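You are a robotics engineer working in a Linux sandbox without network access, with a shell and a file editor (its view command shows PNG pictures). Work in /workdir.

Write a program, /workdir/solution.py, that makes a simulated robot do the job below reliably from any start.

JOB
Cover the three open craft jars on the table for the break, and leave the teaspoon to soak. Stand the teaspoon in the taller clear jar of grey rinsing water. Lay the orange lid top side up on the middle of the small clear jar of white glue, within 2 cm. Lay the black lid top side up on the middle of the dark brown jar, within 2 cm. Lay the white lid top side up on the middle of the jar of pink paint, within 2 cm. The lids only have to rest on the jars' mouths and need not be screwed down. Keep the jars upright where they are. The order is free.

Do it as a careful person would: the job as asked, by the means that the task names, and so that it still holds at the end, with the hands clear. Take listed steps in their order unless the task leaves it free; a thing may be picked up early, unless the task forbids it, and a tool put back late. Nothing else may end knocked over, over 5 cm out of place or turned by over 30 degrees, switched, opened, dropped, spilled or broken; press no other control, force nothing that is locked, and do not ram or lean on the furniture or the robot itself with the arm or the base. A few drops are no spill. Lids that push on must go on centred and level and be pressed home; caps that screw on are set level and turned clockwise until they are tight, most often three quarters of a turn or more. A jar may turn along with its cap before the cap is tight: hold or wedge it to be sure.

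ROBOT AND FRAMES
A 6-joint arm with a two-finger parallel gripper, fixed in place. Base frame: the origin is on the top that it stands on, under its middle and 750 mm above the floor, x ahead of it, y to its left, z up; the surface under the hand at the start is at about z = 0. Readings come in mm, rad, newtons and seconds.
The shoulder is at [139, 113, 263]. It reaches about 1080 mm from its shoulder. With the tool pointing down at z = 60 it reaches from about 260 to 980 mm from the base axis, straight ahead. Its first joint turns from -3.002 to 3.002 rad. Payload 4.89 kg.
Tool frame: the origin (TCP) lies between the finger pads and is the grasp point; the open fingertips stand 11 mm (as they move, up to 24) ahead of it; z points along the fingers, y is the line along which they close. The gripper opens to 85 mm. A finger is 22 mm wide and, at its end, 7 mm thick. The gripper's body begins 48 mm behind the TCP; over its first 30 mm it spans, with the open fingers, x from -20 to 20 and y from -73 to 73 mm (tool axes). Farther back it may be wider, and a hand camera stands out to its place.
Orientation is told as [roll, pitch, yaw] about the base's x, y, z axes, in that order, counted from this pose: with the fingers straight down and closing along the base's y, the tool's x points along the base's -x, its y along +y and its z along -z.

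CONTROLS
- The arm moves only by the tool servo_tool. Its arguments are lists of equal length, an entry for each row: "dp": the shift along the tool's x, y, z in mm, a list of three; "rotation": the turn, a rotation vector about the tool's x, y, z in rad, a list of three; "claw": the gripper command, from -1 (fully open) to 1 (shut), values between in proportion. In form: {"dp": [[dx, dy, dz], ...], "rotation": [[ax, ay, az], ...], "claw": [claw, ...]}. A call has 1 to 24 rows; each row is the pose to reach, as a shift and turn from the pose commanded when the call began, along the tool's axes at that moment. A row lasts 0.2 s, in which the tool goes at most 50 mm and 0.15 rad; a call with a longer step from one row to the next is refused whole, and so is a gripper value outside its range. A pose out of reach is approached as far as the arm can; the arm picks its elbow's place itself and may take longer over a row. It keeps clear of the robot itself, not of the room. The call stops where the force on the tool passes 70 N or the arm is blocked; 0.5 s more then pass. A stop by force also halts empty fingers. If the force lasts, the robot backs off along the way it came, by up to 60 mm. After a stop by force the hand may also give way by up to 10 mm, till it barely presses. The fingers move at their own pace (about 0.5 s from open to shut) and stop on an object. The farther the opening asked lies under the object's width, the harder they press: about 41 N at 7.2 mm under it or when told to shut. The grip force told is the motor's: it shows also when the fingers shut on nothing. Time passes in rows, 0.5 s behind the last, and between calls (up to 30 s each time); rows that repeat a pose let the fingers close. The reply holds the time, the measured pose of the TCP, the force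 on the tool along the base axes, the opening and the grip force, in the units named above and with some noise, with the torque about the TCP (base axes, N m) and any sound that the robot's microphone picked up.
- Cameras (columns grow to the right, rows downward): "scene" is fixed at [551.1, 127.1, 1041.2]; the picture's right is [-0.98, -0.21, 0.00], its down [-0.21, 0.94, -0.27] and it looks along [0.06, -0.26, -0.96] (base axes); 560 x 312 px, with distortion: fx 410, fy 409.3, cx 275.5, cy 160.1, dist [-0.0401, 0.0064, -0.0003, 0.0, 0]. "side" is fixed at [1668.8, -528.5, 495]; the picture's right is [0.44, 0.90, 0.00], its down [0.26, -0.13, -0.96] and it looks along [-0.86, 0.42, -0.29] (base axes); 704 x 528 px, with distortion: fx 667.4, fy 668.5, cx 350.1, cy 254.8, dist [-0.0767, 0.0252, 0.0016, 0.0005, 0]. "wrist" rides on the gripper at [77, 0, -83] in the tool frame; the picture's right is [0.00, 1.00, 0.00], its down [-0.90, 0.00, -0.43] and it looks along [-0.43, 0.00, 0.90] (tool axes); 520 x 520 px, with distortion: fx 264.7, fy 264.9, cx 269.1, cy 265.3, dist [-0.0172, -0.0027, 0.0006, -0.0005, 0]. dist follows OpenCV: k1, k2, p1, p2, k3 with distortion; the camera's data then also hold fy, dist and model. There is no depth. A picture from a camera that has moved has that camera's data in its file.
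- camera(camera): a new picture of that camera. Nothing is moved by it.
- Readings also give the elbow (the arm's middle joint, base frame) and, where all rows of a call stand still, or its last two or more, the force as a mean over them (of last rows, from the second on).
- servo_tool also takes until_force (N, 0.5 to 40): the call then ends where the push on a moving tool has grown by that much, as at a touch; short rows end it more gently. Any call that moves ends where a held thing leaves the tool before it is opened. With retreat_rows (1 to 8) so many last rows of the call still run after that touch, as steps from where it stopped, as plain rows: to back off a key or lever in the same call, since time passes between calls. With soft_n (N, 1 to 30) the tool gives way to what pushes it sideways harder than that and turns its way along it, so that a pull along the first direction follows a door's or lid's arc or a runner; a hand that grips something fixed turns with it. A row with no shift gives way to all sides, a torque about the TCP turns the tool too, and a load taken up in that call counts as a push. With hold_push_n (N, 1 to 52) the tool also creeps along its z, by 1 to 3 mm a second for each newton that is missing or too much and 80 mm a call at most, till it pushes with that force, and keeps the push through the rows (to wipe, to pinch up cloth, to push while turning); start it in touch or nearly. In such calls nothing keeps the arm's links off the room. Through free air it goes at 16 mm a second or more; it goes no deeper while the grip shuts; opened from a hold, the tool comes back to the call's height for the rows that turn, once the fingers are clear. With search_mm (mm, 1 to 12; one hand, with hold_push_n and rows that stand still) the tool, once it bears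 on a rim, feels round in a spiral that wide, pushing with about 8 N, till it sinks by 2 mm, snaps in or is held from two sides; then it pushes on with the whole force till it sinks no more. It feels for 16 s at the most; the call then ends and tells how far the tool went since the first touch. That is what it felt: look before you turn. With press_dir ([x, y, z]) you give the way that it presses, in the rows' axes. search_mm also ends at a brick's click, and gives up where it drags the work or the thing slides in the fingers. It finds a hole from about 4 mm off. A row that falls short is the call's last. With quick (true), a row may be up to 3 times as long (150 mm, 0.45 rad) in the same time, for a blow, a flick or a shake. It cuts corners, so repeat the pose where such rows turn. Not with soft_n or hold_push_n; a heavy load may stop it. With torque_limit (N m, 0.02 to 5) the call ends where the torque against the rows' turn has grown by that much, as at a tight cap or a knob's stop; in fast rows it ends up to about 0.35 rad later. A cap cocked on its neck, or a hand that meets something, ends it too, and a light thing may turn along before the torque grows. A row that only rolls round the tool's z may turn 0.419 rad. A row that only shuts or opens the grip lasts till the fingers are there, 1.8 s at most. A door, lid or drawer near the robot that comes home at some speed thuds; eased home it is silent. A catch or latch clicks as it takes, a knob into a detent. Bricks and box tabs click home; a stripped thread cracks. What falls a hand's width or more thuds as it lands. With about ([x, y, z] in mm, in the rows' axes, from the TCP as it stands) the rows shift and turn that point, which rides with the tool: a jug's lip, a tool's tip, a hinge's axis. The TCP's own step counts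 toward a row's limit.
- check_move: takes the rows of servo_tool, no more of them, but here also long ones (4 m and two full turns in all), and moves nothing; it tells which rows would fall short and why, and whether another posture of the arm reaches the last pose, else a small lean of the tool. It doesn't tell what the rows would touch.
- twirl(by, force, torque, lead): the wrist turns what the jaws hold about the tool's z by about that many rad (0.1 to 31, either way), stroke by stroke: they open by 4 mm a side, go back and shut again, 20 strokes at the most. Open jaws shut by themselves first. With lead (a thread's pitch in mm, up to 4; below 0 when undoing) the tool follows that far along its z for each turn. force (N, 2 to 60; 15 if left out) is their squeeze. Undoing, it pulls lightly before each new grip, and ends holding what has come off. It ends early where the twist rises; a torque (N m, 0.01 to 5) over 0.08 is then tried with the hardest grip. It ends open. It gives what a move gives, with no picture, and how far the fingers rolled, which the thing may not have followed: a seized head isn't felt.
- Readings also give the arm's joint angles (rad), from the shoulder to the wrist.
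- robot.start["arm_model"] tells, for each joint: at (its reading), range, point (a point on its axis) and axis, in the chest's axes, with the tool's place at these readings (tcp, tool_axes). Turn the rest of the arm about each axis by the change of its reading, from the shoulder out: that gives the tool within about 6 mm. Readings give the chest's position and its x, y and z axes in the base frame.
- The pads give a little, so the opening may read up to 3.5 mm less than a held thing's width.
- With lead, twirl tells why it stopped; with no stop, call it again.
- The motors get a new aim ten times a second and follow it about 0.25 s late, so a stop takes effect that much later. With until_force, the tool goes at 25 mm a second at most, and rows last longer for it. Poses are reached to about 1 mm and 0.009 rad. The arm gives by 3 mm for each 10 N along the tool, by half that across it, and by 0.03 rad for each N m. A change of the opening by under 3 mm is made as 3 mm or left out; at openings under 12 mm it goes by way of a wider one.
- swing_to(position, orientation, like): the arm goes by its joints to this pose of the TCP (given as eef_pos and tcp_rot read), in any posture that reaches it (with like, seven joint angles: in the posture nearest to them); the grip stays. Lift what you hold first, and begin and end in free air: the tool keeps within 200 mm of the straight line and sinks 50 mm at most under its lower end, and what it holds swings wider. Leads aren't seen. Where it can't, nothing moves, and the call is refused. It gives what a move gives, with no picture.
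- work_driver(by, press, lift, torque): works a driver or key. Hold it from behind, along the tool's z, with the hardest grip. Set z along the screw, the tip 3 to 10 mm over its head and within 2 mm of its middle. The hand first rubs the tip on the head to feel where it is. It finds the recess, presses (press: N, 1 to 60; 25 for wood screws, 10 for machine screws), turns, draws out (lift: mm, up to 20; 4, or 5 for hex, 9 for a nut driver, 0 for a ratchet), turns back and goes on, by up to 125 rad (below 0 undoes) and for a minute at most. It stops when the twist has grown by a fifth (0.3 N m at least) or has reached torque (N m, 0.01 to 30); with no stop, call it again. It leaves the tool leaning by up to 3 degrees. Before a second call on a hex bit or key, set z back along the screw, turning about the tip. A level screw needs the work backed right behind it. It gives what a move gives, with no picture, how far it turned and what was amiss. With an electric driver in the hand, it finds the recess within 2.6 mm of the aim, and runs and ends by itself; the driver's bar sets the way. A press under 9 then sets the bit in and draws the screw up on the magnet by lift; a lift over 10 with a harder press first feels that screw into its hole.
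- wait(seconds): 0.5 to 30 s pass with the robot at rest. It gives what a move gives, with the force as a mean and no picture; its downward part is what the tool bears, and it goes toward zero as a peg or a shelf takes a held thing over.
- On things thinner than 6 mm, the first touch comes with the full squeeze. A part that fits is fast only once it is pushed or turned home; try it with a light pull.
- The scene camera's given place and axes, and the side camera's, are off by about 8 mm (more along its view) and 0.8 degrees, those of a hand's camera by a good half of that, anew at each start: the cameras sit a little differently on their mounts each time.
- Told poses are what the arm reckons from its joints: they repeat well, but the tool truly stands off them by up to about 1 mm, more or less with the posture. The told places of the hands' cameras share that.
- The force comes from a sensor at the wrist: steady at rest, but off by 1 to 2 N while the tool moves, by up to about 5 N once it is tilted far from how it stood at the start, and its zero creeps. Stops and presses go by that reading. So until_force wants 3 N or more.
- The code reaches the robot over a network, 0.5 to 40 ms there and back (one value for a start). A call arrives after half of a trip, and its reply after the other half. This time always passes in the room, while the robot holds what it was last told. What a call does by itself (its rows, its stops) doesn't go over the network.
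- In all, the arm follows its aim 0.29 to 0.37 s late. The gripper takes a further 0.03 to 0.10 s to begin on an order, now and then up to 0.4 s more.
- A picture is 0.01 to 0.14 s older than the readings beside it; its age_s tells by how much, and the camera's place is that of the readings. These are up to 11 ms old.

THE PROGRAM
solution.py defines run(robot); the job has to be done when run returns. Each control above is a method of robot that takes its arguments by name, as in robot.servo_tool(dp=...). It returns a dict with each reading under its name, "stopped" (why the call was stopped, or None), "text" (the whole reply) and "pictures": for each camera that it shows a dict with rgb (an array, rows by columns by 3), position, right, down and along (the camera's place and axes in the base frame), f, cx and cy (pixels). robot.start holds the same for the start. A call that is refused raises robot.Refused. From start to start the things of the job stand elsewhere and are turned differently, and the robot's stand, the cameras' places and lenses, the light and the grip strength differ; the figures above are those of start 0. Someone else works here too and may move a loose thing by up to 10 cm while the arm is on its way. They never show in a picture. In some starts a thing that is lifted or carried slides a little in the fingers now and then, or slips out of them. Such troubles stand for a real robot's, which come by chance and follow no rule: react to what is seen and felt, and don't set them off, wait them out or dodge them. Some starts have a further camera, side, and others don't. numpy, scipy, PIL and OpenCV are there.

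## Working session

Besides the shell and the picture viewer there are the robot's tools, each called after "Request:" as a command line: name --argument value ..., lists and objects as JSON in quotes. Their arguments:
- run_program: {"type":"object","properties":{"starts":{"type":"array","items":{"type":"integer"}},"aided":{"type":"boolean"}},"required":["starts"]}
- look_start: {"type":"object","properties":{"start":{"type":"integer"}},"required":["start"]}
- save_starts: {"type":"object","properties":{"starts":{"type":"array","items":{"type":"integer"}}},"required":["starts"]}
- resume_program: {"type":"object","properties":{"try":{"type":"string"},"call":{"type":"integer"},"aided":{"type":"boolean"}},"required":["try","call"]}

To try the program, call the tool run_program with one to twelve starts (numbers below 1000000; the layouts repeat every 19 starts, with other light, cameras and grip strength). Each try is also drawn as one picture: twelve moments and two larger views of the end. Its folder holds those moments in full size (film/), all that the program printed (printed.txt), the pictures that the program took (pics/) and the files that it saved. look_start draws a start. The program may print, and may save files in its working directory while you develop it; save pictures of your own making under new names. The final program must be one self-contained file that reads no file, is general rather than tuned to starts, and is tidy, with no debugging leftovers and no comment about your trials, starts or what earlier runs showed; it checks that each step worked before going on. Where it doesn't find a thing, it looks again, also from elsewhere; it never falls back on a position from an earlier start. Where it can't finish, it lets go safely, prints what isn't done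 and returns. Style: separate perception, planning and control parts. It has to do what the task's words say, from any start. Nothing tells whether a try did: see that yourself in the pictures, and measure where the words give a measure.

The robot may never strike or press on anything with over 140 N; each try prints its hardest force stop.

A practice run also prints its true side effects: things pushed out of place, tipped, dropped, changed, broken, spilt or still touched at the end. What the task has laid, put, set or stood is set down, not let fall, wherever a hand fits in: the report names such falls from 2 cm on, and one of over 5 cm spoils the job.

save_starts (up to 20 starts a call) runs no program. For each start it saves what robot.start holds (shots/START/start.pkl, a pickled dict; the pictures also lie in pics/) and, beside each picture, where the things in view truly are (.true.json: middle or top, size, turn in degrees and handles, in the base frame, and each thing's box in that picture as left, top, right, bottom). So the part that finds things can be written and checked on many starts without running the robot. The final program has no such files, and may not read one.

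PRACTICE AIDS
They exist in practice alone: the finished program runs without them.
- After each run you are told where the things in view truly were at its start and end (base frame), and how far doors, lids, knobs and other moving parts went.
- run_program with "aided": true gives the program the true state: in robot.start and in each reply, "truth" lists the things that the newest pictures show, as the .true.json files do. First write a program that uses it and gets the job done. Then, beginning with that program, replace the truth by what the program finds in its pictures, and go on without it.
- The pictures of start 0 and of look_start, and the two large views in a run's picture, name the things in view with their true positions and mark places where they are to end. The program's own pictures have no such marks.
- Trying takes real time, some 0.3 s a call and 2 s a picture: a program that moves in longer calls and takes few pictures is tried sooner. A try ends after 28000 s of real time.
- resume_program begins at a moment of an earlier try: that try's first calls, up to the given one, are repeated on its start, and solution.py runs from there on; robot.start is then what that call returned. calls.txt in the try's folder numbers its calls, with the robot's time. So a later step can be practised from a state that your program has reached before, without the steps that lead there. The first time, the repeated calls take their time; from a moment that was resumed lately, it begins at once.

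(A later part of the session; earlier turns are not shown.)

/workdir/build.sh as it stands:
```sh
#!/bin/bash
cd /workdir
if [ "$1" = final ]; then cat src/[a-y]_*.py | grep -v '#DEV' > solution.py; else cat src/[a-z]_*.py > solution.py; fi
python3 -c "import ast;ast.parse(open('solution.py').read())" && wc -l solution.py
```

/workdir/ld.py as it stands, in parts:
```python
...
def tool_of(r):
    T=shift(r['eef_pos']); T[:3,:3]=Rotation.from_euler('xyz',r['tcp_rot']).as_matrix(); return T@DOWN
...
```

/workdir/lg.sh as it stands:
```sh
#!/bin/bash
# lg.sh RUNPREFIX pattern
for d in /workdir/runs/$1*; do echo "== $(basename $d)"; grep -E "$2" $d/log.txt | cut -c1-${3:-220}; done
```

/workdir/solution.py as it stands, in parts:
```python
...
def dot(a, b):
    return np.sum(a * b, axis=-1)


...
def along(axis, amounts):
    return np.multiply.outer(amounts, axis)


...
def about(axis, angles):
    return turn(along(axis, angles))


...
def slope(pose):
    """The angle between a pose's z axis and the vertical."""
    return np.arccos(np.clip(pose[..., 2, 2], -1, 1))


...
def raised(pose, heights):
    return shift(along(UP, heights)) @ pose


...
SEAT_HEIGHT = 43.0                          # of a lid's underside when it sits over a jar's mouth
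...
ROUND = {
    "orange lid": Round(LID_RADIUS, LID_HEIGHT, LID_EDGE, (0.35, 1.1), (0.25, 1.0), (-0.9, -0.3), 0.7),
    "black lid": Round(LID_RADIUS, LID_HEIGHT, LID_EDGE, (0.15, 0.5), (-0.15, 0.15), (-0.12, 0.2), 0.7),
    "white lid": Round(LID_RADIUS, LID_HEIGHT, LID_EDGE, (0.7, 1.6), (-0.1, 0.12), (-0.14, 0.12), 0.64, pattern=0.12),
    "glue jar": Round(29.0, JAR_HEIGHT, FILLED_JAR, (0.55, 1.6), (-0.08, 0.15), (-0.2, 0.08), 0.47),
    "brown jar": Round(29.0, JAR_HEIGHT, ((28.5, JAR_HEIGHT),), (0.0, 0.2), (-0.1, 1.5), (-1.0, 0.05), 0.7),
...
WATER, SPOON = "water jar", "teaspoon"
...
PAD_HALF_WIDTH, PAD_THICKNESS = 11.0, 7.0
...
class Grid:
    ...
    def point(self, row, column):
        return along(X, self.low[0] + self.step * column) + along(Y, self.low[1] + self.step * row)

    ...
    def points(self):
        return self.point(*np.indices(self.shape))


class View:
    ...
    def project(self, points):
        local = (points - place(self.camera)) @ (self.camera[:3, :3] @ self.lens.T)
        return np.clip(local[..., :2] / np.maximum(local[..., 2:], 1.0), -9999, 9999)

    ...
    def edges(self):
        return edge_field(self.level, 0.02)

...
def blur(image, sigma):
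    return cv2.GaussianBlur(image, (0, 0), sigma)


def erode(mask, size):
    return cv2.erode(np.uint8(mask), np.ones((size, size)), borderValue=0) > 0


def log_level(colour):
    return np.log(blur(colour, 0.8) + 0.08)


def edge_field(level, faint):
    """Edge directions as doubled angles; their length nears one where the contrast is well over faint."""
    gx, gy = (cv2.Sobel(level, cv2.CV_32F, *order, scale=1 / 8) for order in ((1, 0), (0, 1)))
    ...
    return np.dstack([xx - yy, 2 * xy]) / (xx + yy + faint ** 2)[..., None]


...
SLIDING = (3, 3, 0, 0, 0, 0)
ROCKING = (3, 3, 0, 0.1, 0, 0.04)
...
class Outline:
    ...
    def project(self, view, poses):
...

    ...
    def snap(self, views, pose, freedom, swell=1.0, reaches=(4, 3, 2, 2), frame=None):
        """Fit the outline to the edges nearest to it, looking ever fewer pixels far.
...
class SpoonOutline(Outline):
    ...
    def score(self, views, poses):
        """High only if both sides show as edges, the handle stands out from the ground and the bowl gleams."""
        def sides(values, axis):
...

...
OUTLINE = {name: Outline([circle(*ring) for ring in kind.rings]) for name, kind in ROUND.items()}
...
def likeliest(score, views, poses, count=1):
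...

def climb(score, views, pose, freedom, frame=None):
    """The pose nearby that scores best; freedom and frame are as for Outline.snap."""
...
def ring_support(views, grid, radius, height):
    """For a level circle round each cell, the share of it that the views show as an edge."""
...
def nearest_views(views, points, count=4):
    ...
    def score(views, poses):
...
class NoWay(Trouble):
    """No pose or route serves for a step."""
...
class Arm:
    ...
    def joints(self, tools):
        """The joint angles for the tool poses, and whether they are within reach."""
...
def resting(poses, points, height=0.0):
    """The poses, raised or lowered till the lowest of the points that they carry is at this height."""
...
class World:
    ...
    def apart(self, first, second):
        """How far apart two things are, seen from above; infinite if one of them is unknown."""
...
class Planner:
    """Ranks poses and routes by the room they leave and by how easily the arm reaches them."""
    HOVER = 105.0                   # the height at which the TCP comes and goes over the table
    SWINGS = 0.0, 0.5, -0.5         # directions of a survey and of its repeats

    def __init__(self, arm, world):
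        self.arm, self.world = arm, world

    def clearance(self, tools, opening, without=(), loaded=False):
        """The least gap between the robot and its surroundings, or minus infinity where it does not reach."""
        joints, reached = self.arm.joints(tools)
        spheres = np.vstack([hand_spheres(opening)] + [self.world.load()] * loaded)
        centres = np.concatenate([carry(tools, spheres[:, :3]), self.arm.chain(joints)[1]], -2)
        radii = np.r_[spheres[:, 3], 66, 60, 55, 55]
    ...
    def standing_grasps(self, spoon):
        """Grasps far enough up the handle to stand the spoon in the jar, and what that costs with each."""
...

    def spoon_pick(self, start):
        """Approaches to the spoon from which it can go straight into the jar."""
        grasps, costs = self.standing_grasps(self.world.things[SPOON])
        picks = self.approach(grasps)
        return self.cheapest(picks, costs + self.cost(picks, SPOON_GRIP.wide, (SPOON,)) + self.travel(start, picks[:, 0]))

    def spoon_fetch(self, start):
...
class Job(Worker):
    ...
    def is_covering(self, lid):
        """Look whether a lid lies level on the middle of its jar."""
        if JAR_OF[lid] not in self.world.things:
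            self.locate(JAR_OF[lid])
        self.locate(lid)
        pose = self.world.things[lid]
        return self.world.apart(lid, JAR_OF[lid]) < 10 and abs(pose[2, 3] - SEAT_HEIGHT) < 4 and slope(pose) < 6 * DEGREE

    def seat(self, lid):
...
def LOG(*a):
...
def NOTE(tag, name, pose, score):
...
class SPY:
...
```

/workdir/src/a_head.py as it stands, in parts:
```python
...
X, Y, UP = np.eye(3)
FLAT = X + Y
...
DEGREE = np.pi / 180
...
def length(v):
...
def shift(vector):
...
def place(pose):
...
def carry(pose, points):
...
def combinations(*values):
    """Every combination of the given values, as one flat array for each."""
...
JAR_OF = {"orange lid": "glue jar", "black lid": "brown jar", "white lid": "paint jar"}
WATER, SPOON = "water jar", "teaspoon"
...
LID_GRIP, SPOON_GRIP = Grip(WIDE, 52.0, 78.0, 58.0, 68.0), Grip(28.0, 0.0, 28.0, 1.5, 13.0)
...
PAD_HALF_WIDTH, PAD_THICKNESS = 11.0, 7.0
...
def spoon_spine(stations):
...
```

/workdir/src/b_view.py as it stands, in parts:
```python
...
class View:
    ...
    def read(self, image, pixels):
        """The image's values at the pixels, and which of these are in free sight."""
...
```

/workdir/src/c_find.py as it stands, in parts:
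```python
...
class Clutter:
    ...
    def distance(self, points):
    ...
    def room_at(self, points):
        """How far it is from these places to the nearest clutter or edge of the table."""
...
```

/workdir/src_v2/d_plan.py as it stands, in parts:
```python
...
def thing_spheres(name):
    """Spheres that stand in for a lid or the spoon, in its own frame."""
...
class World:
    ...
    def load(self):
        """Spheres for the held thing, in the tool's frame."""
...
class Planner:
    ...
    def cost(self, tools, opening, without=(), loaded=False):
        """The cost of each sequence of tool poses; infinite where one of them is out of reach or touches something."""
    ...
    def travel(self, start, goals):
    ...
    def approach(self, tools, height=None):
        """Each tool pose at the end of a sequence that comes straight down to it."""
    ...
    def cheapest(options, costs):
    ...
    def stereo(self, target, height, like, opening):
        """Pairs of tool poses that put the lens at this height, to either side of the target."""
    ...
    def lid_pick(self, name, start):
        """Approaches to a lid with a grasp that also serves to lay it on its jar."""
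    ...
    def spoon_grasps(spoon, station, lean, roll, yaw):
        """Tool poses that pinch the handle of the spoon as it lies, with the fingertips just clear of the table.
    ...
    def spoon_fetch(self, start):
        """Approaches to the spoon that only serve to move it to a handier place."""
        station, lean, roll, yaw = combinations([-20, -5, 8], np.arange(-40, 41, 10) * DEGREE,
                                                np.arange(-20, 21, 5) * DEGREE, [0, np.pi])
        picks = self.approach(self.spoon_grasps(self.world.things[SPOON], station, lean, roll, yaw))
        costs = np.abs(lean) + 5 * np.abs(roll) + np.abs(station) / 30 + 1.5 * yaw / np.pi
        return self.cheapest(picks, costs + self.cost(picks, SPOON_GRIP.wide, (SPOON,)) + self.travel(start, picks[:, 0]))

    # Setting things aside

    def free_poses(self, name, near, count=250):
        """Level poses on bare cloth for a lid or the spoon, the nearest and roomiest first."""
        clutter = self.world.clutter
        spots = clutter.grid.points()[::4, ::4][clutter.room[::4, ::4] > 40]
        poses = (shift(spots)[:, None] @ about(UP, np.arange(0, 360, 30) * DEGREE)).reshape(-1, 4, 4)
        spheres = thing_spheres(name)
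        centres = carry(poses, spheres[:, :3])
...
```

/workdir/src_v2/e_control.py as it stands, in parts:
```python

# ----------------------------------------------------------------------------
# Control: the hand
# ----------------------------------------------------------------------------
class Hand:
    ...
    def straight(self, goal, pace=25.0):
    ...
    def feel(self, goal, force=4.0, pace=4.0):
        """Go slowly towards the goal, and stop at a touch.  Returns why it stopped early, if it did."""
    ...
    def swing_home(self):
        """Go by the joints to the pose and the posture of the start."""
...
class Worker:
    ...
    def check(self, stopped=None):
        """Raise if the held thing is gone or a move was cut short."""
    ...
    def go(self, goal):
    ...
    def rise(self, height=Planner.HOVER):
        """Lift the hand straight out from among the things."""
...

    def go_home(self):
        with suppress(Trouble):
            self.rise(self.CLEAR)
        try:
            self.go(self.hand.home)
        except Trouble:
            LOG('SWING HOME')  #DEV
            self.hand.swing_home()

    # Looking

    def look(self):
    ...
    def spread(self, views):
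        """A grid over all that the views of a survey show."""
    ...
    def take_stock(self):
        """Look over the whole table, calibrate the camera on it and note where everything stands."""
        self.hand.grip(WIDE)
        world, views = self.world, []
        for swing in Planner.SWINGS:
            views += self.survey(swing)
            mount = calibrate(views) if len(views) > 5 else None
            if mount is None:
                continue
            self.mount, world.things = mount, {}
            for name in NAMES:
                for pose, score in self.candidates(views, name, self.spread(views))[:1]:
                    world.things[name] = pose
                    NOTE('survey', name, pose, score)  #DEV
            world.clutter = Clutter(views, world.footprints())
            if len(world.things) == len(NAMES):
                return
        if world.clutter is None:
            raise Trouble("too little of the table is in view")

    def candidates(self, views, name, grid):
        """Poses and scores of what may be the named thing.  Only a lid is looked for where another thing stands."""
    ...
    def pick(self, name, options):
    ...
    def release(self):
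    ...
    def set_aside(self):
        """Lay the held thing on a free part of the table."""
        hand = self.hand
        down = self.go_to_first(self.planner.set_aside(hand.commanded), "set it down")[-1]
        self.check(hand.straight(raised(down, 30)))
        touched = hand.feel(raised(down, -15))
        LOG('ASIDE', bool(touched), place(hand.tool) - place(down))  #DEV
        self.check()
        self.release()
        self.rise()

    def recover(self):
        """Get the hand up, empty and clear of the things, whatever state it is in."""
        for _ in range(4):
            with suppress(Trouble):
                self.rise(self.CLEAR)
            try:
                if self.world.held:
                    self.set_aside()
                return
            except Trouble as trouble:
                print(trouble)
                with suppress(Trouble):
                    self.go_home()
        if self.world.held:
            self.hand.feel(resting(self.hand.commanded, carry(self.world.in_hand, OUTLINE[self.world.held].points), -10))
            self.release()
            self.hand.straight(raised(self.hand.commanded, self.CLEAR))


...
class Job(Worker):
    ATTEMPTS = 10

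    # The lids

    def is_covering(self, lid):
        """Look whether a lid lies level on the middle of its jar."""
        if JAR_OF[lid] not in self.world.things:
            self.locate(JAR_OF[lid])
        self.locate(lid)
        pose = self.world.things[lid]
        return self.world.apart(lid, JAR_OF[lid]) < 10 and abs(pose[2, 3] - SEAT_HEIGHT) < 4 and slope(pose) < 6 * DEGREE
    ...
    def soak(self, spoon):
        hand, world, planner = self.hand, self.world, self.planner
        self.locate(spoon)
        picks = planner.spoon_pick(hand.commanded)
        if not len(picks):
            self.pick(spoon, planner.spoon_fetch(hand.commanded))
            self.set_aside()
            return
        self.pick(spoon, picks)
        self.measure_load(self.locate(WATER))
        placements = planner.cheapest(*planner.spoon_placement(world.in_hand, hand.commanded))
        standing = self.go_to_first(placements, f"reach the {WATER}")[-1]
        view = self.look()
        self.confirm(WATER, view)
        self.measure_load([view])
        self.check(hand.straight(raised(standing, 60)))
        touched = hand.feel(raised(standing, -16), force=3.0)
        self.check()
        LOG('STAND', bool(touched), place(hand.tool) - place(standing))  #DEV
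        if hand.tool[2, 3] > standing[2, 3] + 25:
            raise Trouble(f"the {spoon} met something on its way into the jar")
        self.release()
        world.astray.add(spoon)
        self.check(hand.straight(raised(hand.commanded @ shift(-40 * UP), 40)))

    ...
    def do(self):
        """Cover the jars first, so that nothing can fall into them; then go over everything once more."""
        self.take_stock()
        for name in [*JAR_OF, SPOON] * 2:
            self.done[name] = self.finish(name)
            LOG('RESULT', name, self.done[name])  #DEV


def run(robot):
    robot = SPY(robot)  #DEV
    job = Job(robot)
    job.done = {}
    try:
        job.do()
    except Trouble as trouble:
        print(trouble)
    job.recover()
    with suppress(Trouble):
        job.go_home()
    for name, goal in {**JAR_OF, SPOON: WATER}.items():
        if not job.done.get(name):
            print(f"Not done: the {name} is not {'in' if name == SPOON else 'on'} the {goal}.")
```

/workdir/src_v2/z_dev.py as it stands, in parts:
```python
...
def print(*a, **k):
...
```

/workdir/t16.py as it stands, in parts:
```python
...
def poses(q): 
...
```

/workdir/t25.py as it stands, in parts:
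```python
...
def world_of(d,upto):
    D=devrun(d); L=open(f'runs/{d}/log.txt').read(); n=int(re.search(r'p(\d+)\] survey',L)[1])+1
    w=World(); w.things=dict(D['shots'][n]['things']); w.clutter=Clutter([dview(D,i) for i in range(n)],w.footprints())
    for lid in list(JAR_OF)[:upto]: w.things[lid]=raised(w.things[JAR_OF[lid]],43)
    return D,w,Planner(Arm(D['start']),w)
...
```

```bash
cd /workdir && python3 - <<'EOF'
p='src/d_plan.py'; s=open(p).read()
old=s[s.index("        station, lean, roll, yaw = combinations([-20, -5, 8]"):s.index("    # Setting things aside")]
new='''        station, lean, roll, yaw = combinations([-54, -46, -34, -20, -5, 8], np.arange(-40, 41, 10) * DEGREE,
                                                np.arange(-25, 26, 5) * DEGREE, [0, np.pi])
        picks = self.approach(self.spoon_grasps(self.world.things[SPOON], station, lean, roll, yaw))
        missed = spoon_spine(station)[:, 2] < 2.8 + (SPOON_GRIP.wide / 2 + PAD_THICKNESS) * np.abs(np.sin(roll))
        costs = np.where(missed, np.inf, np.abs(lean) + 5 * np.abs(roll) + (station / 25) ** 2 / 2 + 1.5 * yaw / np.pi)
        return self.cheapest(picks, costs + self.cost(picks, SPOON_GRIP.wide, (SPOON,)) + self.travel(start, picks[:, 0]))

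'''
s=s.replace(old,new); open(p,'w').write(s)
EOF
time python3 t25.py
```

```text
014_start49 NONE [ 30. 872.   0.] -179 r 872 gap [31. 17.  7.  4. 11. 18. 32.]
014_start49 NONE [ 53. 871.   0.] 177 r 873 gap [17. 31. 17.  8.  7.  6. 18.]
015_start51 NONE [ 846. -171.    0.] 92 r 863 gap [19.  9.  8.  7.  7.  3. 16.]
38 {'fetch': 2, 'direct': 38}
39 {'fetch': 22, 'direct': 18}
40 {'fetch': 1, 'direct': 39}
41 {'fetch': 13, 'direct': 27}
43 {'fetch': 1, 'direct': 39}
44 {'fetch': 1, 'direct': 39}
45 {'fetch': 40}
46 {'fetch': 23, 'direct': 17}
47 {'fetch': 6, 'direct': 34}
48 {'fetch': 23, 'direct': 17}
49 {'fetch': 31, 'NONE': 2, 'direct': 7}
50 {'fetch': 4, 'direct': 36}
51 {'fetch': 9, 'NONE': 1, 'direct': 30}
52 {'fetch': 3, 'direct': 37}
53 {'fetch': 22, 'direct': 18}
54 {'fetch': 1, 'direct': 39}
55 {'fetch': 21, 'direct': 19}
56 {'fetch': 3, 'direct': 37}
61 {'fetch': 10, 'direct': 30}
real	1m6.200s
user	2m3.591s
sys	0m1.098s
```

```bash
cd /workdir && cat > t27.py <<'EOF'
exec(open('t25.py').read().split('def job')[0])
def job(d):
    out=[]
    for upto,lid in enumerate(JAR_OF):
        D,w,P=world_of(d,upto); rng=np.random.default_rng(upto); home=tool_of(D['start']); s0=w.things[lid]; k=0
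        while k<20:
            a=rng.uniform(0,6.3); s=shift(rng.uniform(40,100)*np.array([np.cos(a),np.sin(a),0]))@shift(place(s0)*FLAT)
            sp=thing_spheres(lid); c=carry(s,sp[:,:3])
            if (w.distance(c,(lid,))-sp[:,3]).min()<0 or w.clutter.room_at(c).min()<8: continue
            k+=1; w.things[lid]=s; w.held=None
            look=len(P.stereo(place(s)+14*UP,215,home,85))
            f=P.lid_pick(lid,home)
            r='ok' if len(f) else 'NONE'
            out.append(r if look else 'NOLOOK')
            if out[-1][0]=='N': print(d,lid,out[-1],place(s).round(),'r',round(length(place(s))),'gap',(w.distance(c,(lid,))-sp[:,3]).min().round(),flush=True)
    return d[9:]+' '+str({r:out.count(r) for r in set(out)})
if __name__=='__main__':
  with Pool(2) as P: print('\n'.join(P.map(job,['014_start%d'%i for i in (38,39,40,41,43,44,45,46,47,48,49)]+['015_start%d'%i for i in (50,51,52,53,54,55,56,61)])))
EOF
time python3 t27.py
```

```text
multiprocessing.pool.RemoteTraceback: 
"""
Traceback (most recent call last):
  File "/workdir/t27.py", line 5, in job
    D,w,P=world_of(d,upto); rng=np.random.default_rng(upto); home=tool_of(D['start']); s0=w.things[lid]; k=0
                                                                                          ~~~~~~~~^^^^^
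KeyError: 'white lid'
"""

The above exception was the direct cause of the following exception:

Traceback (most recent call last):
  File "/workdir/t27.py", line 18, in <module>
    with Pool(2) as P: print('\n'.join(P.map(job,['014_start%d'%i for i in (38,39,40,41,43,44,45,46,47,48,49)]+['015_start%d'%i for i in (50,51,52,53,54,55,56,61)])))
                                       ~~~~~^^^^^^^^^^^^^^^^^^^^^^^^^^^^^^^^^^^^^^^^^^^^^^^^^^^^^^^^^^^^^^^^^^^^^^^^^^^^^^^^^^^^^^^^^^^^^^^^^^^^^^^^^^^^^^^^^^^^^^^^
KeyError: 'white lid'

real	1m23.319s
user	2m40.640s
sys	0m1.668s
```

```bash
cd /workdir && sed -i "s/    for lid in list(JAR_OF)\[:upto\]: w.things\[lid\]=/    for lid in list(JAR_OF)[:upto]: w.things[lid]=/" t25.py && sed -i "s/s0=w.things\[lid\]; k=0/s0=w.things.get(lid); k=0 if s0 is not None else 99/" t27.py && time python3 t27.py
```

```text
38 {'ok': 60}
39 {'ok': 60}
40 {'ok': 60}
41 {'ok': 60}
43 {'ok': 60}
44 {'ok': 60}
45 {'ok': 60}
46 {'ok': 40}
47 {'ok': 60}
48 {'ok': 60}
49 {'ok': 60}
50 {'ok': 60}
51 {'ok': 60}
52 {'ok': 60}
53 {'ok': 60}
54 {'ok': 60}
55 {'ok': 60}
56 {'ok': 60}
61 {'ok': 60}
real	1m28.544s
user	2m45.510s
sys	0m1.490s
```

```bash
cd /workdir && python3 - <<'EOF'
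import json,glob
for s in range(19):
    fs=glob.glob(f'shots/{s}/**/*scene*.true.json',recursive=True)
    T=json.load(open(fs[0]))
    T=T if isinstance(T,list) else T.get('things',T)
    if s==0: print(T)
    print(s,[(t['name'][:5],t.get('tilt'),t.get('turn'),t['centre'][2]) for t in T if 'lid' in t['name']])
EOF
```

```text
[{'name': 'teaspoon', 'centre': [921.0, 55.0, 7.0], 'size': [140.0, 29.0, 14.0], 'yaw': -77.0, 'tilt': 0, 'foot_top_z': [0.0, 14.0], 'handles': [[916.0, 74.0, 7.0]], 'box': [135, 192, 146, 247]}, {'name': 'water jar', 'centre': [638.0, -237.0, 40.0], 'size': [74.0, 74.0, 80.0], 'yaw': -169.0, 'tilt': 0, 'foot_top_z': [0.0, 80.0], 'box': [255, 111, 286, 148]}, {'name': 'glue jar lid', 'centre': [670.0, 70.0, 7.0], 'size': [63.0, 63.0, 14.0], 'yaw': 90.0, 'tilt': 0, 'foot_top_z': [0.0, 14.0], 'box': [220, 232, 246, 258]}, {'name': 'glue jar', 'centre': [471.0, -61.0, 25.0], 'size': [58.0, 58.0, 50.0], 'yaw': 20.0, 'tilt': 0, 'foot_top_z': [0.0, 50.0], 'box': [309, 196, 334, 221]}, {'name': 'resin jar lid', 'centre': [510.0, 70.0, 7.0], 'size': [63.0, 63.0, 14.0], 'yaw': 90.0, 'tilt': 0, 'foot_top_z': [0.0, 14.0], 'box': [283, 245, 309, 271]}, {'name': 'resin jar', 'centre': [710.0, -26.0, 25.0], 'size': [58.0, 58.0, 50.0], 'yaw': -23.0, 'tilt': 0, 'foot_top_z': [0.0, 50.0], 'box': [213, 190, 238, 216]}, {'name': 'pink paint jar lid', 'centre': [800.0, 80.0, 7.0], 'size': [63.0, 63.0, 14.0], 'yaw': 90.0, 'tilt': 0, 'foot_top_z': [0.0, 14.0], 'box': [170, 226, 195, 251]}, {'name': 'pink paint jar', 'centre': [650.0, -119.0, 25.0], 'size': [58.0, 58.0, 50.0], 'yaw': 18.0, 'tilt': 0, 'foot_top_z': [0.0, 50.0], 'box': [245, 160, 268, 186]}, {'name': 'sponge', 'centre': [390.0, -175.0, 16.0], 'corners': [[343.0, -201.0, 3.0], [432.0, -209.0, 3.0], [437.0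, -149.0, 3.0], [348.0, -141.0, 17.0]], 'top_z': 32.0, 'box': [338, 156, 380, 190]}, {'name': 'sequin sachet', 'centre': [337.0, -328.0, 10.0], 'size': [78.0, 43.0, 11.0], 'yaw': 87.0, 'tilt': 5, 'foot_top_z': [0.0, 20.0]}, {'name': 'stopper', 'centre': [305.0, -322.0, 10.0], 'size': [14.0, 14.0, 2.0], 'yaw': -147.0, 'tilt': 87, 'foot_top_z': [1.0, 18.0]}, {'name': 'steel dish', 'centre': [321.0, -342.0, 6.0], 'size': [71.0, 70.0, 11.0], 'yaw': 90.0, 'tilt': 0, 'foot_top_z': [0.0, 11.0]}, {'name': 'glitter tube', 'centre': [313.0, -343.0, 8.0], 'size': [12.0, 12.0, 44.0], 'yaw': -147.0, 'tilt': 87, 'foot_top_z': [0.0, 17.0]}, {'name': 'foam brush', 'centre': [229.0, -307.0, 13.0], 'size': [128.0, 28.0, 12.0], 'yaw': 106.0, 'tilt': 7, 'foot_top_z': [-1.0, 27.0]}, {'name': 'plywood plaque', 'centre': [610.0, -379.0, 3.0], 'size': [92.0, 60.0, 6.0], 'yaw': 90.0, 'tilt': 0, 'foot_top_z': [0.0, 6.0], 'box': [278, 73, 304, 105]}, {'name': 'foam brush', 'centre': [201.0, -326.0, 15.0], 'size': [128.0, 25.0, 12.0], 'yaw': 94.0, 'tilt': 9, 'foot_top_z': [-2.0, 32.0], 'box': [432, 110, 443, 122]}]
0 [('glue ', 0, None, 7.0), ('resin', 0, None, 7.0), ('pink ', 0, None, 7.0)]
1 [('glue ', 0, None, 7.0), ('resin', 0, None, 7.0), ('pink ', 0, None, 7.0)]
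2 [('glue ', 0, None, 7.0), ('resin', 0, None, 7.0), ('pink ', 0, None, 7.0)]
3 [('glue ', 0, None, 7.0), ('resin', 0, None, 7.0), ('pink ', 0, None, 7.0)]
4 [('glue ', 0, None, 7.0), ('resin', 0, None, 7.0), ('pink ', 0, None, 7.0)]
5 [('glue ', 0, None, 7.0), ('resin', 0, None, 7.0), ('pink ', 0, None, 7.0)]
6 [('glue ', 0, None, 7.0), ('resin', 0, None, 7.0), ('pink ', 0, None, 7.0)]
7 [('glue ', 0, None, 7.0), ('resin', 0, None, 7.0), ('pink ', 0, None, 7.0)]
8 [('glue ', 0, None, 7.0), ('resin', 0, None, 7.0), ('pink ', 0, None, 7.0)]
9 [('glue ', 0, None, 7.0), ('resin', 0, None, 7.0), ('pink ', 0, None, 7.0)]
10 [('glue ', 0, None, 7.0), ('resin', 0, None, 7.0), ('pink ', 0, None, 7.0)]
11 [('glue ', 0, None, 7.0), ('resin', 0, None, 7.0), ('pink ', 0, None, 7.0)]
12 [('glue ', 0, None, 7.0), ('resin', 0, None, 7.0), ('pink ', 0, None, 7.0)]
13 [('glue ', 0, None, 7.0), ('resin', 0, None, 7.0), ('pink ', 0, None, 7.0)]
14 [('glue ', 0, None, 7.0), ('resin', 0, None, 7.0), ('pink ', 0, None, 7.0)]
15 [('glue ', 0, None, 7.0), ('resin', 0, None, 7.0), ('pink ', 0, None, 7.0)]
16 [('glue ', 0, None, 7.0), ('resin', 0, None, 7.0), ('pink ', 0, None, 7.0)]
17 [('glue ', 0, None, 7.0), ('resin', 0, None, 7.0), ('pink ', 0, None, 7.0)]
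18 [('glue ', 0, None, 7.0), ('resin', 0, None, 7.0), ('pink ', 0, None, 7.0)]
```

```bash
cd /workdir && ./lg.sh 015 "PRINT|TRUTH|SOUND|END|SURVEY|SWING|cannot" 200
```

```text
== 015_start50
[179s c151 p41] PRINT the teaspoon slipped out of the fingers
[221s c183 p51] TRUTH moved teaspoon [262.0, -503.0, 69.0] {'name': 'teaspoon', 'centre': [265.0, -497.0, 64.0], 'size': [140.0, 29.0, 14.0], 'yaw': -120.0, 'tilt': 61, 'foot_top_z': [0.0, 129.0], 'ha
[250s c210 p61] END cpu 36
== 015_start51
[196s c161 p44] TRUTH moved teaspoon [522.0, -174.0, 61.0] {'name': 'teaspoon', 'centre': [520.0, -179.0, 59.0], 'size': [140.0, 29.0, 14.0], 'yaw': 87.0, 'tilt': 53, 'foot_top_z': [-1.0, 119.0], 'han
[235s c189 p54] END cpu 27
== 015_start52
[190s c157 p44] TRUTH moved teaspoon [757.0, -237.0, 71.0] {'name': 'teaspoon', 'centre': [764.0, -227.0, 66.0], 'size': [140.0, 29.0, 14.0], 'yaw': -123.0, 'tilt': 64, 'foot_top_z': [0.0, 132.0], 'ha
[226s c184 p54] END cpu 26
== 015_start53
[225s c177 p48] TRUTH moved teaspoon [557.0, -254.0, 69.0] {'name': 'teaspoon', 'centre': [560.0, -259.0, 63.0], 'size': [140.0, 29.0, 14.0], 'yaw': 120.0, 'tilt': 59, 'foot_top_z': [-1.0, 127.0], 'ha
[254s c204 p58] END cpu 36
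== 015_start54
[5s c5 p0] cannot reach look
[211s c161 p43] TRUTH moved teaspoon [188.0, -545.0, 68.0] {'name': 'teaspoon', 'centre': [184.0, -545.0, 59.0], 'size': [140.0, 29.0, 14.0], 'yaw': -164.0, 'tilt': 53, 'foot_top_z': [-2.0, 120.0], 'h
[247s c188 p53] END cpu 28
== 015_start55
[4s c5 p0] cannot reach look
[198s c165 p43] TRUTH moved teaspoon [403.0, -691.0, 69.0] {'name': 'teaspoon', 'centre': [402.0, -688.0, 59.0], 'size': [140.0, 29.0, 14.0], 'yaw': 107.0, 'tilt': 53, 'foot_top_z': [-1.0, 119.0], 'ha
[230s c192 p53] END cpu 30
== 015_start56
[162s c139 p39] TRUTH moved teaspoon [781.0, -86.0, 7.0] {'name': 'teaspoon', 'centre': [756.0, -124.0, 7.0], 'size': [140.0, 29.0, 14.0], 'yaw': 140.0, 'tilt': 7, 'foot_top_z': [-2.0, 16.0], 'handles
[162s c140 p39] TRUTH moved teaspoon [756.0, -124.0, 7.0] {'name': 'teaspoon', 'centre': [752.0, -130.0, 7.0], 'size': [140.0, 29.0, 14.0], 'yaw': 141.0, 'tilt': 8, 'foot_top_z': [-2.0, 17.0], 'handle
[162s c140 p40] PRINT the teaspoon is no longer where it was
[162s c141 p40] TRUTH moved teaspoon [752.0, -130.0, 7.0] {'name': 'teaspoon', 'centre': [746.0, -138.0, 7.0], 'size': [140.0, 29.0, 14.0], 'yaw': 143.0, 'tilt': 10, 'foot_top_z': [-3.0, 17.0], 'handl
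[164s c142 p41] TRUTH moved teaspoon [746.0, -138.0, 7.0] {'name': 'teaspoon', 'centre': [742.0, -144.0, 7.0], 'size': [140.0, 29.0, 14.0], 'yaw': 142.0, 'tilt': 0, 'foot_top_z': [0.0, 14.0], 'handles
[203s c172 p50] TRUTH moved teaspoon [541.0, -249.0, 68.0] {'name': 'teaspoon', 'centre': [539.0, -246.0, 59.0], 'size': [140.0, 29.0, 14.0], 'yaw': 136.0, 'tilt': 53, 'foot_top_z': [-2.0, 119.0], 'ha
[240s c200 p60] END cpu 30
== 015_start57
[181s c146 p39] TRUTH moved teaspoon [921.0, 55.0, 7.0] {'name': 'teaspoon', 'centre': [975.0, 16.0, 7.0], 'size': [140.0, 29.0, 14.0], 'yaw': -71.0, 'tilt': 13, 'foot_top_z': [-3.0, 18.0], 'handles':
[181s c147 p40] PRINT the teaspoon is no longer where it was
[226s c179 p50] TRUTH moved teaspoon [647.0, -227.0, 71.0] {'name': 'teaspoon', 'centre': [655.0, -219.0, 66.0], 'size': [140.0, 29.0, 14.0], 'yaw': -135.0, 'tilt': 65, 'foot_top_z': [-1.0, 133.0], 'h
[252s c206 p60] END cpu 38
== 015_start58
[236s c190 p52] TRUTH moved teaspoon [517.0, -284.0, 69.0] {'name': 'teaspoon', 'centre': [512.0, -287.0, 64.0], 'size': [140.0, 29.0, 14.0], 'yaw': 29.0, 'tilt': 61, 'foot_top_z': [0.0, 129.0], 'hand
[267s c217 p62] END cpu 37
== 015_start59
[193s c156 p44] TRUTH moved teaspoon [516.0, -255.0, 69.0] {'name': 'teaspoon', 'centre': [514.0, -257.0, 59.0], 'size': [140.0, 29.0, 14.0], 'yaw': -134.0, 'tilt': 53, 'foot_top_z': [-2.0, 119.0], 'h
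[222s c183 p54] END cpu 27
== 015_start60
[190s c157 p44] TRUTH moved teaspoon [361.0, -560.0, 71.0] {'name': 'teaspoon', 'centre': [364.0, -560.0, 59.0], 'size': [140.0, 29.0, 14.0], 'yaw': -178.0, 'tilt': 53, 'foot_top_z': [-1.0, 118.0], 'h
[221s c184 p54] END cpu 27
== 015_start61
[206s c171 p50] TRUTH moved teaspoon [705.0, -211.0, 69.0] {'name': 'teaspoon', 'centre': [709.0, -207.0, 64.0], 'size': [140.0, 29.0, 14.0], 'yaw': -135.0, 'tilt': 60, 'foot_top_z': [-1.0, 128.0], 'h
[238s c198 p60] END cpu 32
```

```bash
cd /workdir && python3 - <<'EOF'
p='src/e_control.py'; s=open(p).read()
def rep(a,b):
    global s
    assert s.count(a)==1,(s.count(a),a)
    s=s.replace(a,b)
rep('''    def go_home(self):
        with suppress(Trouble):
            self.rise(self.CLEAR)
        try:
            self.go(self.hand.home)
        except Trouble:
            LOG('SWING HOME')  #DEV
            self.hand.swing_home()
''','''    def go_home(self):
        """Return to the pose of the start as well as may be: by a planned route, or else by the joints."""
        with suppress(Trouble):
            self.rise(self.CLEAR)
        with suppress(Trouble):
            self.go(self.hand.home)
            return
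        LOG('SWING HOME')  #DEV
        with suppress(Trouble):
            self.hand.swing_home()
''')
rep(s[s.index("    def recover(self):"):s.index("# ----------------------------------------------------------------------------\n# Control: the job")],
'''    def lower_here(self):
        """Lower the held thing from where the hand is till it bears on something, and leave it there."""
        hand, world = self.hand, self.world
        above = hand.commanded
        hand.feel(resting(above, carry(world.in_hand, OUTLINE[world.held].points), -10))
        self.release()
        hand.straight(above)

    def recover(self):
        """Get the hand up, empty and clear of the things, whatever state it is in."""
        for leave in (self.set_aside, self.set_aside, self.set_aside, self.lower_here):
            with suppress(Trouble):
                self.rise(self.CLEAR)
            try:
                if self.world.held:
                    leave()
                return
            except Trouble as trouble:
                print(trouble)
                self.go_home()


''')
rep('''    ATTEMPTS = 10

''','''    """The steps of the job, each with a look at whether it is done."""
    ATTEMPTS = 10
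    GOALS = {**{lid: f"on the {jar}" for lid, jar in JAR_OF.items()}, SPOON: f"in the {WATER}"}

    def __init__(self, robot):
        super().__init__(robot)
        self.done = dict.fromkeys(self.GOALS, False)

''')
rep("for name in [*JAR_OF, SPOON] * 2:","for name in [*self.GOALS] * 2:")
rep(s[s.index("def run(robot):"):],'''def run(robot):
    robot = SPY(robot)  #DEV
    job = Job(robot)
    try:
        job.do()
    except Exception as fault:      # whatever has gone wrong, the hand still has to let go safely
        print(f"Stopped early: {fault}")
        LOG('CRASH', traceback.format_exc())  #DEV
    job.recover()
    job.go_home()
    for name, goal in job.GOALS.items():
        if not job.done[name]:
            print(f"Not done: the {name} is not {goal}.")
''')
open(p,'w').write(s)
EOF
./build.sh final; awk 'length>120{print FILENAME":"FNR": "length": "$0}' src/[a-e]_*.py | grep -v '#DEV'; python3 -m pyflakes solution.py 2>&1 | head
```

```text
1613 solution.py
src/a_head.py:158: 122: LIKELY, PLAUSIBLE = 0.8, 0.6                # shares of a sure score: worth a closer look, and enough for what is expected
src/a_head.py:166: 121: SPOON_RESTS = (shift(along(UP, [7, 7, 7, 8])) @ about(Y, np.array([0, 0, 0, 4]) * DEGREE)      # level, rocked, bowl down
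src/b_view.py:46: 124:         link = [(x, y, z) for x in (-20, 20) for y, z in ((half - 1, tip - 38), (half + 26, tip - 38), (8, -66), (76, -66))]
src/b_view.py:114: 124:         ground = ndimage.percentile_filter(cv2.resize(grey, None, fx=0.125, fy=0.125, interpolation=cv2.INTER_AREA), 80, 15)
src/c_find.py:59: 124:                 slopes.append(np.column_stack([dot(pixels[1:] - pixels[0], normals[0]).T / 0.01, np.full(len(gap), swell)]))
src/c_find.py:98: 122:         sections = along(Y, np.outer(half, (-1, -0.7, 0, 0.7, 1, 0))) - along(UP, np.outer(depth, (0, 0.7, 1, 0.7, 0, 0)))
src/c_find.py:122: 126:             samples = [*sides(pixels + 3.5 * normals, -2), *(first + share * (second - first) for share in (0.18, 0.5, 0.82))]
src/c_find.py:182: 127:         fields += np.dstack([edge_field(log_level(colour), 0.015 * grid.step), np.ones_like(seen)]) * erode(seen, 5)[..., None]
src/c_find.py:192: 122:     """Brightness, redness and blueness at the points, against the tablecloth round the centre; and the share of edges."""
src/c_find.py:202: 132:             tints.append((colour.mean(), (red - green) / colour.mean(), (blue - green) / colour.mean(), length(edges[seen]).mean()))
src/c_find.py:218: 121:     support = np.mean([ring_support(views, grid, radius, base + height) for radius, height in ROUND[name].rings], axis=0)
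src/c_find.py:234: 125:     return [(OUTLINE[name].snap(nearest_views(views, carry(pose, OUTLINE[name].points[::8])) or views, pose, SLIDING), score)
src/c_find.py:272: 142:     return np.mean(np.concatenate([value[seen] for value, seen in (view.read(view.cloth, view.project(points)) for view in views)] + [[[0]]]))
src/c_find.py:284: 129:             pose = likeliest(outline.score, near, (poses[:, None] @ shift(along(X, np.arange(-12, 13, 3)))).reshape(-1, 4, 4))[0]
src/c_find.py:290: 134:                 found.append((outline.snap(near, pose, ROCKING, 0.5, frame=middle), outline.score(near, pose) * (0.8 + 0.2 * ground)))
src/c_find.py:342: 124:     """How the pads may have squared up a spoon that lay like this: by the edges of its handle, or rolled onto its faces."""
src/c_find.py:371: 123:     pose = likeliest(score, views, np.array([climb(score, views, pose, freedom, shift(place(pose))) for pose in poses]))[0]
src/c_find.py:389: 125:         self.table = cv2.fillConvexPoly(np.zeros(self.grid.shape, np.uint8), cv2.convexHull(np.int32(cells[:, ::-1])), 1) > 0
src/c_find.py:398: 121:         """Free the space that these views see through, and the places taken by things that are tracked by themselves."""
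src/c_find.py:404: 126:         self.gap = ndimage.distance_transform_edt(~self.filled, (self.LAYER, self.grid.step, self.grid.step)) - self.grid.step
src/d_plan.py:26: 124:         self.upper, self.fore = (length(link - side * (link @ side)) for link in (point[3] - point[1], point[4] - point[3]))
src/d_plan.py:49: 129:         elbow = np.arccos(np.clip((out ** 2 + up ** 2 - self.upper ** 2 - self.fore ** 2) / (2 * self.upper * self.fore), -1, 1))
src/d_plan.py:237: 122:         costs = self.cost(pairs, opening, loaded=True) + self.travel(like, pairs).mean(-1) + 3 * np.abs(pitch) + rise / 40
src/d_plan.py:276: 129:         tips = np.array([(x, y, 0) for x in (-1, 1) for y in (-1, 1)]) * (PAD_HALF_WIDTH, SPOON_GRIP.wide / 2 + PAD_THICKNESS, 0)
src/d_plan.py:307: 122:         return self.cheapest(picks, costs + self.cost(picks, SPOON_GRIP.wide, (SPOON,)) + self.travel(start, picks[:, 0]))
src/d_plan.py:316: 122:         return self.cheapest(picks, costs + self.cost(picks, SPOON_GRIP.wide, (SPOON,)) + self.travel(start, picks[:, 0]))
src/d_plan.py:329: 126:         costs = length(place(poses) - near) / 200 + np.clip(45 - room, 0, 45) / 10 + (np.abs(radius - 580) - 180).clip(0) / 30
src/e_control.py:350: 121:         return self.world.apart(lid, JAR_OF[lid]) < 10 and abs(pose[2, 3] - SEAT_HEIGHT) < 4 and slope(pose) < 6 * DEGREE
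python3.13: No module named pyflakes
```

```bash
cd /workdir && rm -rf src_v3 && cp -r src src_v3 && python3 - <<'EOF'
import glob
S={p:open(p).read() for p in glob.glob('src/[a-e]_*.py')}
def rep(a,b):
    hits=[p for p in S if a in S[p]]
    assert len(hits)==1 and S[hits[0]].count(a)==1,(hits,a)
    S[hits[0]]=S[hits[0]].replace(a,b)
rep("# shares of a sure score: worth a closer look, and enough for what is expected","# shares of a sure score: worth a closer look; enough where expected")
rep("""SPOON_RESTS = (shift(along(UP, [7, 7, 7, 8])) @ about(Y, np.array([0, 0, 0, 4]) * DEGREE)      # level, rocked, bowl down
""","""SPOON_RESTS = (shift(along(UP, [7, 7, 7, 8])) @ about(Y, np.array([0, 0, 0, 4]) * DEGREE)   # level, rocked, bowl down
""")
rep("""        link = [(x, y, z) for x in (-20, 20) for y, z in ((half - 1, tip - 38), (half + 26, tip - 38), (8, -66), (76, -66))]
""","""        link = [(x, y, z) for x in (-20, 20)
                for y, z in ((half - 1, tip - 38), (half + 26, tip - 38), (8, -66), (76, -66))]
""")
rep("""        ground = ndimage.percentile_filter(cv2.resize(grey, None, fx=0.125, fy=0.125, interpolation=cv2.INTER_AREA), 80, 15)
        ground = np.maximum(cv2.resize(blur(ground, 2), grey.shape[::-1]), 0.5 * np.percentile(grey, 90))
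""","""        small = cv2.resize(grey, None, fx=0.125, fy=0.125, interpolation=cv2.INTER_AREA)
        ground = cv2.resize(blur(ndimage.percentile_filter(small, 80, 15), 2), grey.shape[::-1])
        ground = np.maximum(ground, 0.5 * np.percentile(grey, 90))
""")
rep("""                slopes.append(np.column_stack([dot(pixels[1:] - pixels[0], normals[0]).T / 0.01, np.full(len(gap), swell)]))
""","""                moves = dot(pixels[1:] - pixels[0], normals[0]).T / 0.01
                slopes.append(np.column_stack([moves, np.full(len(gap), swell)]))
""")
rep("""        sections = along(Y, np.outer(half, (-1, -0.7, 0, 0.7, 1, 0))) - along(UP, np.outer(depth, (0, 0.7, 1, 0.7, 0, 0)))
""","""        sections = (along(Y, np.outer(half, (-1, -0.7, 0, 0.7, 1, 0)))
                    - along(UP, np.outer(depth, (0, 0.7, 1, 0.7, 0, 0))))
""")
rep("""            samples = [*sides(pixels + 3.5 * normals, -2), *(first + share * (second - first) for share in (0.18, 0.5, 0.82))]
""","""            samples = [*sides(pixels + 3.5 * normals, -2),
                       *(first + share * (second - first) for share in (0.18, 0.5, 0.82))]
""")
rep("""        fields += np.dstack([edge_field(log_level(colour), 0.015 * grid.step), np.ones_like(seen)]) * erode(seen, 5)[..., None]
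""","""        edges = edge_field(log_level(colour), 0.015 * grid.step)
        fields += np.dstack([edges, np.ones_like(seen)]) * erode(seen, 5)[..., None]
""")
rep('''"""Brightness, redness and blueness at the points, against the tablecloth round the centre; and the share of edges."""''',
    '''"""Brightness, redness and blueness at the points, against the cloth round the centre; and the share of edges."""''')
rep("""            tints.append((colour.mean(), (red - green) / colour.mean(), (blue - green) / colour.mean(), length(edges[seen]).mean()))
""","""            bright = colour.mean()
            tints.append((bright, (red - green) / bright, (blue - green) / bright, length(edges[seen]).mean()))
""")
rep("""    support = np.mean([ring_support(views, grid, radius, base + height) for radius, height in ROUND[name].rings], axis=0)
""","""    support = np.mean([ring_support(views, grid, radius, base + height) for radius, height in ROUND[name].rings], 0)
""")
rep("""    return [(OUTLINE[name].snap(nearest_views(views, carry(pose, OUTLINE[name].points[::8])) or views, pose, SLIDING), score)
""","""    outline = OUTLINE[name]
    return [(outline.snap(nearest_views(views, carry(pose, outline.points[::8])) or views, pose, SLIDING), score)
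""")
rep("""    return np.mean(np.concatenate([value[seen] for value, seen in (view.read(view.cloth, view.project(points)) for view in views)] + [[[0]]]))
""","""    readings = (view.read(view.cloth, view.project(points)) for view in views)
    return np.mean(np.concatenate([value[seen] for value, seen in readings] + [[[0]]]))
""")
rep("""            pose = likeliest(outline.score, near, (poses[:, None] @ shift(along(X, np.arange(-12, 13, 3)))).reshape(-1, 4, 4))[0]
""","""            poses = poses[:, None] @ shift(along(X, np.arange(-12, 13, 3)))
            pose = likeliest(outline.score, near, poses.reshape(-1, 4, 4))[0]
""")
rep("""                found.append((outline.snap(near, pose, ROCKING, 0.5, frame=middle), outline.score(near, pose) * (0.8 + 0.2 * ground)))
""","""                score = outline.score(near, pose) * (0.8 + 0.2 * ground)
                found.append((outline.snap(near, pose, ROCKING, 0.5, frame=middle), score))
""")
rep('''"""How the pads may have squared up a spoon that lay like this: by the edges of its handle, or rolled onto its faces."""''',
    '''"""How the pads may have squared up a spoon that lay like this: by its handle's edges, or rolled onto its faces."""''')
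rep("""    pose = likeliest(score, views, np.array([climb(score, views, pose, freedom, shift(place(pose))) for pose in poses]))[0]
""","""    poses = np.array([climb(score, views, pose, freedom, shift(place(pose))) for pose in poses])
    pose = likeliest(score, views, poses)[0]
""")
rep("""        self.table = cv2.fillConvexPoly(np.zeros(self.grid.shape, np.uint8), cv2.convexHull(np.int32(cells[:, ::-1])), 1) > 0
""","""        hull = cv2.convexHull(np.int32(cells[:, ::-1]))
        self.table = cv2.fillConvexPoly(np.zeros(self.grid.shape, np.uint8), hull, 1) > 0
""")
rep('''"""Free the space that these views see through, and the places taken by things that are tracked by themselves."""''',
    '''"""Free the space that these views see through, and the places of things that are tracked by themselves."""''')
rep("""        self.gap = ndimage.distance_transform_edt(~self.filled, (self.LAYER, self.grid.step, self.grid.step)) - self.grid.step
        self.room = ndimage.distance_transform_edt(self.table & ~self.filled[0], self.grid.step)
""","""        step = self.grid.step
        self.gap = ndimage.distance_transform_edt(~self.filled, (self.LAYER, step, step)) - step
        self.room = ndimage.distance_transform_edt(self.table & ~self.filled[0], step)
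""")
rep("""        self.upper, self.fore = (length(link - side * (link @ side)) for link in (point[3] - point[1], point[4] - point[3]))
""","""        self.upper, self.fore = (length(link - side * (link @ side)) for link in np.diff(point[[1, 3, 4]], axis=0))
""")
rep("""        elbow = np.arccos(np.clip((out ** 2 + up ** 2 - self.upper ** 2 - self.fore ** 2) / (2 * self.upper * self.fore), -1, 1))
""","""        cosine = (out ** 2 + up ** 2 - self.upper ** 2 - self.fore ** 2) / (2 * self.upper * self.fore)
        elbow = np.arccos(np.clip(cosine, -1, 1))
""")
rep("""        costs = self.cost(pairs, opening, loaded=True) + self.travel(like, pairs).mean(-1) + 3 * np.abs(pitch) + rise / 40
        return self.cheapest(pairs, costs)
""","""        costs = self.cost(pairs, opening, loaded=True) + self.travel(like, pairs).mean(-1)
        return self.cheapest(pairs, costs + 3 * np.abs(pitch) + rise / 40)
""")
rep("""        tips = np.array([(x, y, 0) for x in (-1, 1) for y in (-1, 1)]) * (PAD_HALF_WIDTH, SPOON_GRIP.wide / 2 + PAD_THICKNESS, 0)
""","""        tips = np.array([(x * PAD_HALF_WIDTH, y * Planner.SPREAD, 0) for x in (-1, 1) for y in (-1, 1)])
""")
rep("""    SWINGS = 0.0, 0.5, -0.5         # directions of a survey and of its repeats
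""","""    SWINGS = 0.0, 0.5, -0.5         # directions of a survey and of its repeats
    SPREAD = SPOON_GRIP.wide / 2 + PAD_THICKNESS    # how far the fingertips stand to either side of the spoon
""")
rep("""2.8 + (SPOON_GRIP.wide / 2 + PAD_THICKNESS) * np.abs(np.sin(roll))""","""2.8 + self.SPREAD * np.abs(np.sin(roll))""")
rep("""    def spoon_pick(self, start):
        \"\"\"Approaches to the spoon from which it can go straight into the jar.\"\"\"
        grasps, costs = self.standing_grasps(self.world.things[SPOON])
        picks = self.approach(grasps)
        return self.cheapest(picks, costs + self.cost(picks, SPOON_GRIP.wide, (SPOON,)) + self.travel(start, picks[:, 0]))
""","""    def spoon_approaches(self, start, grasps, costs):
        picks = self.approach(grasps)
        costs = costs + self.cost(picks, SPOON_GRIP.wide, (SPOON,)) + self.travel(start, picks[:, 0])
        return self.cheapest(picks, costs)

    def spoon_pick(self, start):
        \"\"\"Approaches to the spoon from which it can go straight into the jar.\"\"\"
        return self.spoon_approaches(start, *self.standing_grasps(self.world.things[SPOON]))
""")
rep("""        picks = self.approach(self.spoon_grasps(self.world.things[SPOON], station, lean, roll, yaw))
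        missed = spoon_spine(station)[:, 2] < 2.8 + self.SPREAD * np.abs(np.sin(roll))
        costs = np.where(missed, np.inf, np.abs(lean) + 5 * np.abs(roll) + (station / 25) ** 2 / 2 + 1.5 * yaw / np.pi)
        return self.cheapest(picks, costs + self.cost(picks, SPOON_GRIP.wide, (SPOON,)) + self.travel(start, picks[:, 0]))
""","""        grasps = self.spoon_grasps(self.world.things[SPOON], station, lean, roll, yaw)
        deep_enough = spoon_spine(station)[:, 2] > 2.8 + self.SPREAD * np.abs(np.sin(roll))
        costs = np.abs(lean) + 5 * np.abs(roll) + (station / 35) ** 2 + 1.5 * yaw / np.pi
        return self.spoon_approaches(start, grasps[deep_enough], costs[deep_enough])
""")
rep("""        costs = length(place(poses) - near) / 200 + np.clip(45 - room, 0, 45) / 10 + (np.abs(radius - 580) - 180).clip(0) / 30
""","""        awkward = (np.abs(radius - 580) - 180).clip(0)
        costs = length(place(poses) - near) / 200 + np.clip(45 - room, 0, 45) / 10 + awkward / 30
""")
rep("""        pose = self.world.things[lid]
        return self.world.apart(lid, JAR_OF[lid]) < 10 and abs(pose[2, 3] - SEAT_HEIGHT) < 4 and slope(pose) < 6 * DEGREE
""","""        pose, offset = self.world.things[lid], self.world.apart(lid, JAR_OF[lid])
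        return offset < 10 and abs(pose[2, 3] - SEAT_HEIGHT) < 4 and slope(pose) < 6 * DEGREE
""")
for p,s in S.items(): open(p,'w').write(s)
EOF
./build.sh final; awk 'length>120{print FILENAME":"FNR": "length": "$0}' solution.py
python3 - <<'EOF'
import ast,re,collections
src=open('/workdir/solution.py').read(); t=ast.parse(src)
names=set()
for n in ast.walk(t):
    if isinstance(n,(ast.FunctionDef,ast.ClassDef)): names.add(n.name)
    elif isinstance(n,ast.Name) and isinstance(n.ctx,ast.Store): names.add(n.id)
    elif isinstance(n,ast.Attribute) and isinstance(n.ctx,ast.Store): names.add(n.attr)
    elif isinstance(n,ast.alias): names.add(n.asname or n.name)
    elif isinstance(n,ast.arg): names.add(n.arg)
print([n for n in names if len(re.findall(r'\b'+n+r'\b',src))<2])
# unused locals
for f in ast.walk(t):
    if isinstance(f,ast.FunctionDef):
        st={n.id for n in ast.walk(f) if isinstance(n,ast.Name) and isinstance(n.ctx,ast.Store)}|{a.arg for a in f.args.args}
        ld={n.id for n in ast.walk(f) if isinstance(n,ast.Name) and isinstance(n.ctx,ast.Load)}
        u=st-ld-{'_','self'}
        if u: print(f.name,u)
EOF
grep -n "LOG\|NOTE\|SPY\|DEV" solution.py
```

```text
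1633 solution.py
[]
take_stock {'score'}
set_aside {'touched'}
soak {'touched'}
```

```bash
cd /workdir && python3 - <<'EOF'
p='src/e_control.py'; s=open(p).read()
def rep(a,b):
    global s
    assert s.count(a)==1,(s.count(a),a)
    s=s.replace(a,b)
rep("""                for pose, score in self.candidates(views, name, self.spread(views))[:1]:
                    world.things[name] = pose
                    NOTE('survey', name, pose, score)  #DEV
""","""                found = self.candidates(views, name, self.spread(views))
                if found:
                    world.things[name] = found[0][0]
                    NOTE('survey', name, *found[0])  #DEV
""")
rep("""        touched = hand.feel(raised(down, -15))
        LOG('ASIDE', bool(touched),""","""        hand.feel(raised(down, -15))
        LOG('ASIDE', bool(hand.reading['stopped']),""")
rep("""        touched = hand.feel(raised(standing, -16), force=3.0)
        self.check()
        LOG('STAND', bool(touched),""","""        hand.feel(raised(standing, -16), force=3.0)
        self.check()
        LOG('STAND', bool(hand.reading['stopped']),""")
open(p,'w').write(s)
EOF
./build.sh; cat > /tmp/force.py <<'EOF'

# forced faults, for testing the rare paths
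_aside = Planner.set_aside
_cover = Job.cover
def _bad_cover(self, lid):
    self.pick(lid, self.planner.lid_pick(lid, self.hand.commanded))
    Planner.set_aside = lambda s, start: np.zeros((0, 3, 4, 4))
    def noroute(s, *a): raise NoWay('no route')
    if self.hand.home[0, 3] * 1000 % 2 < 1 or True:
        Planner.route = noroute
    raise ValueError('forced')
Job.cover = _bad_cover
EOF
cat /tmp/force.py >> solution.py
```

```text
1697 solution.py
```

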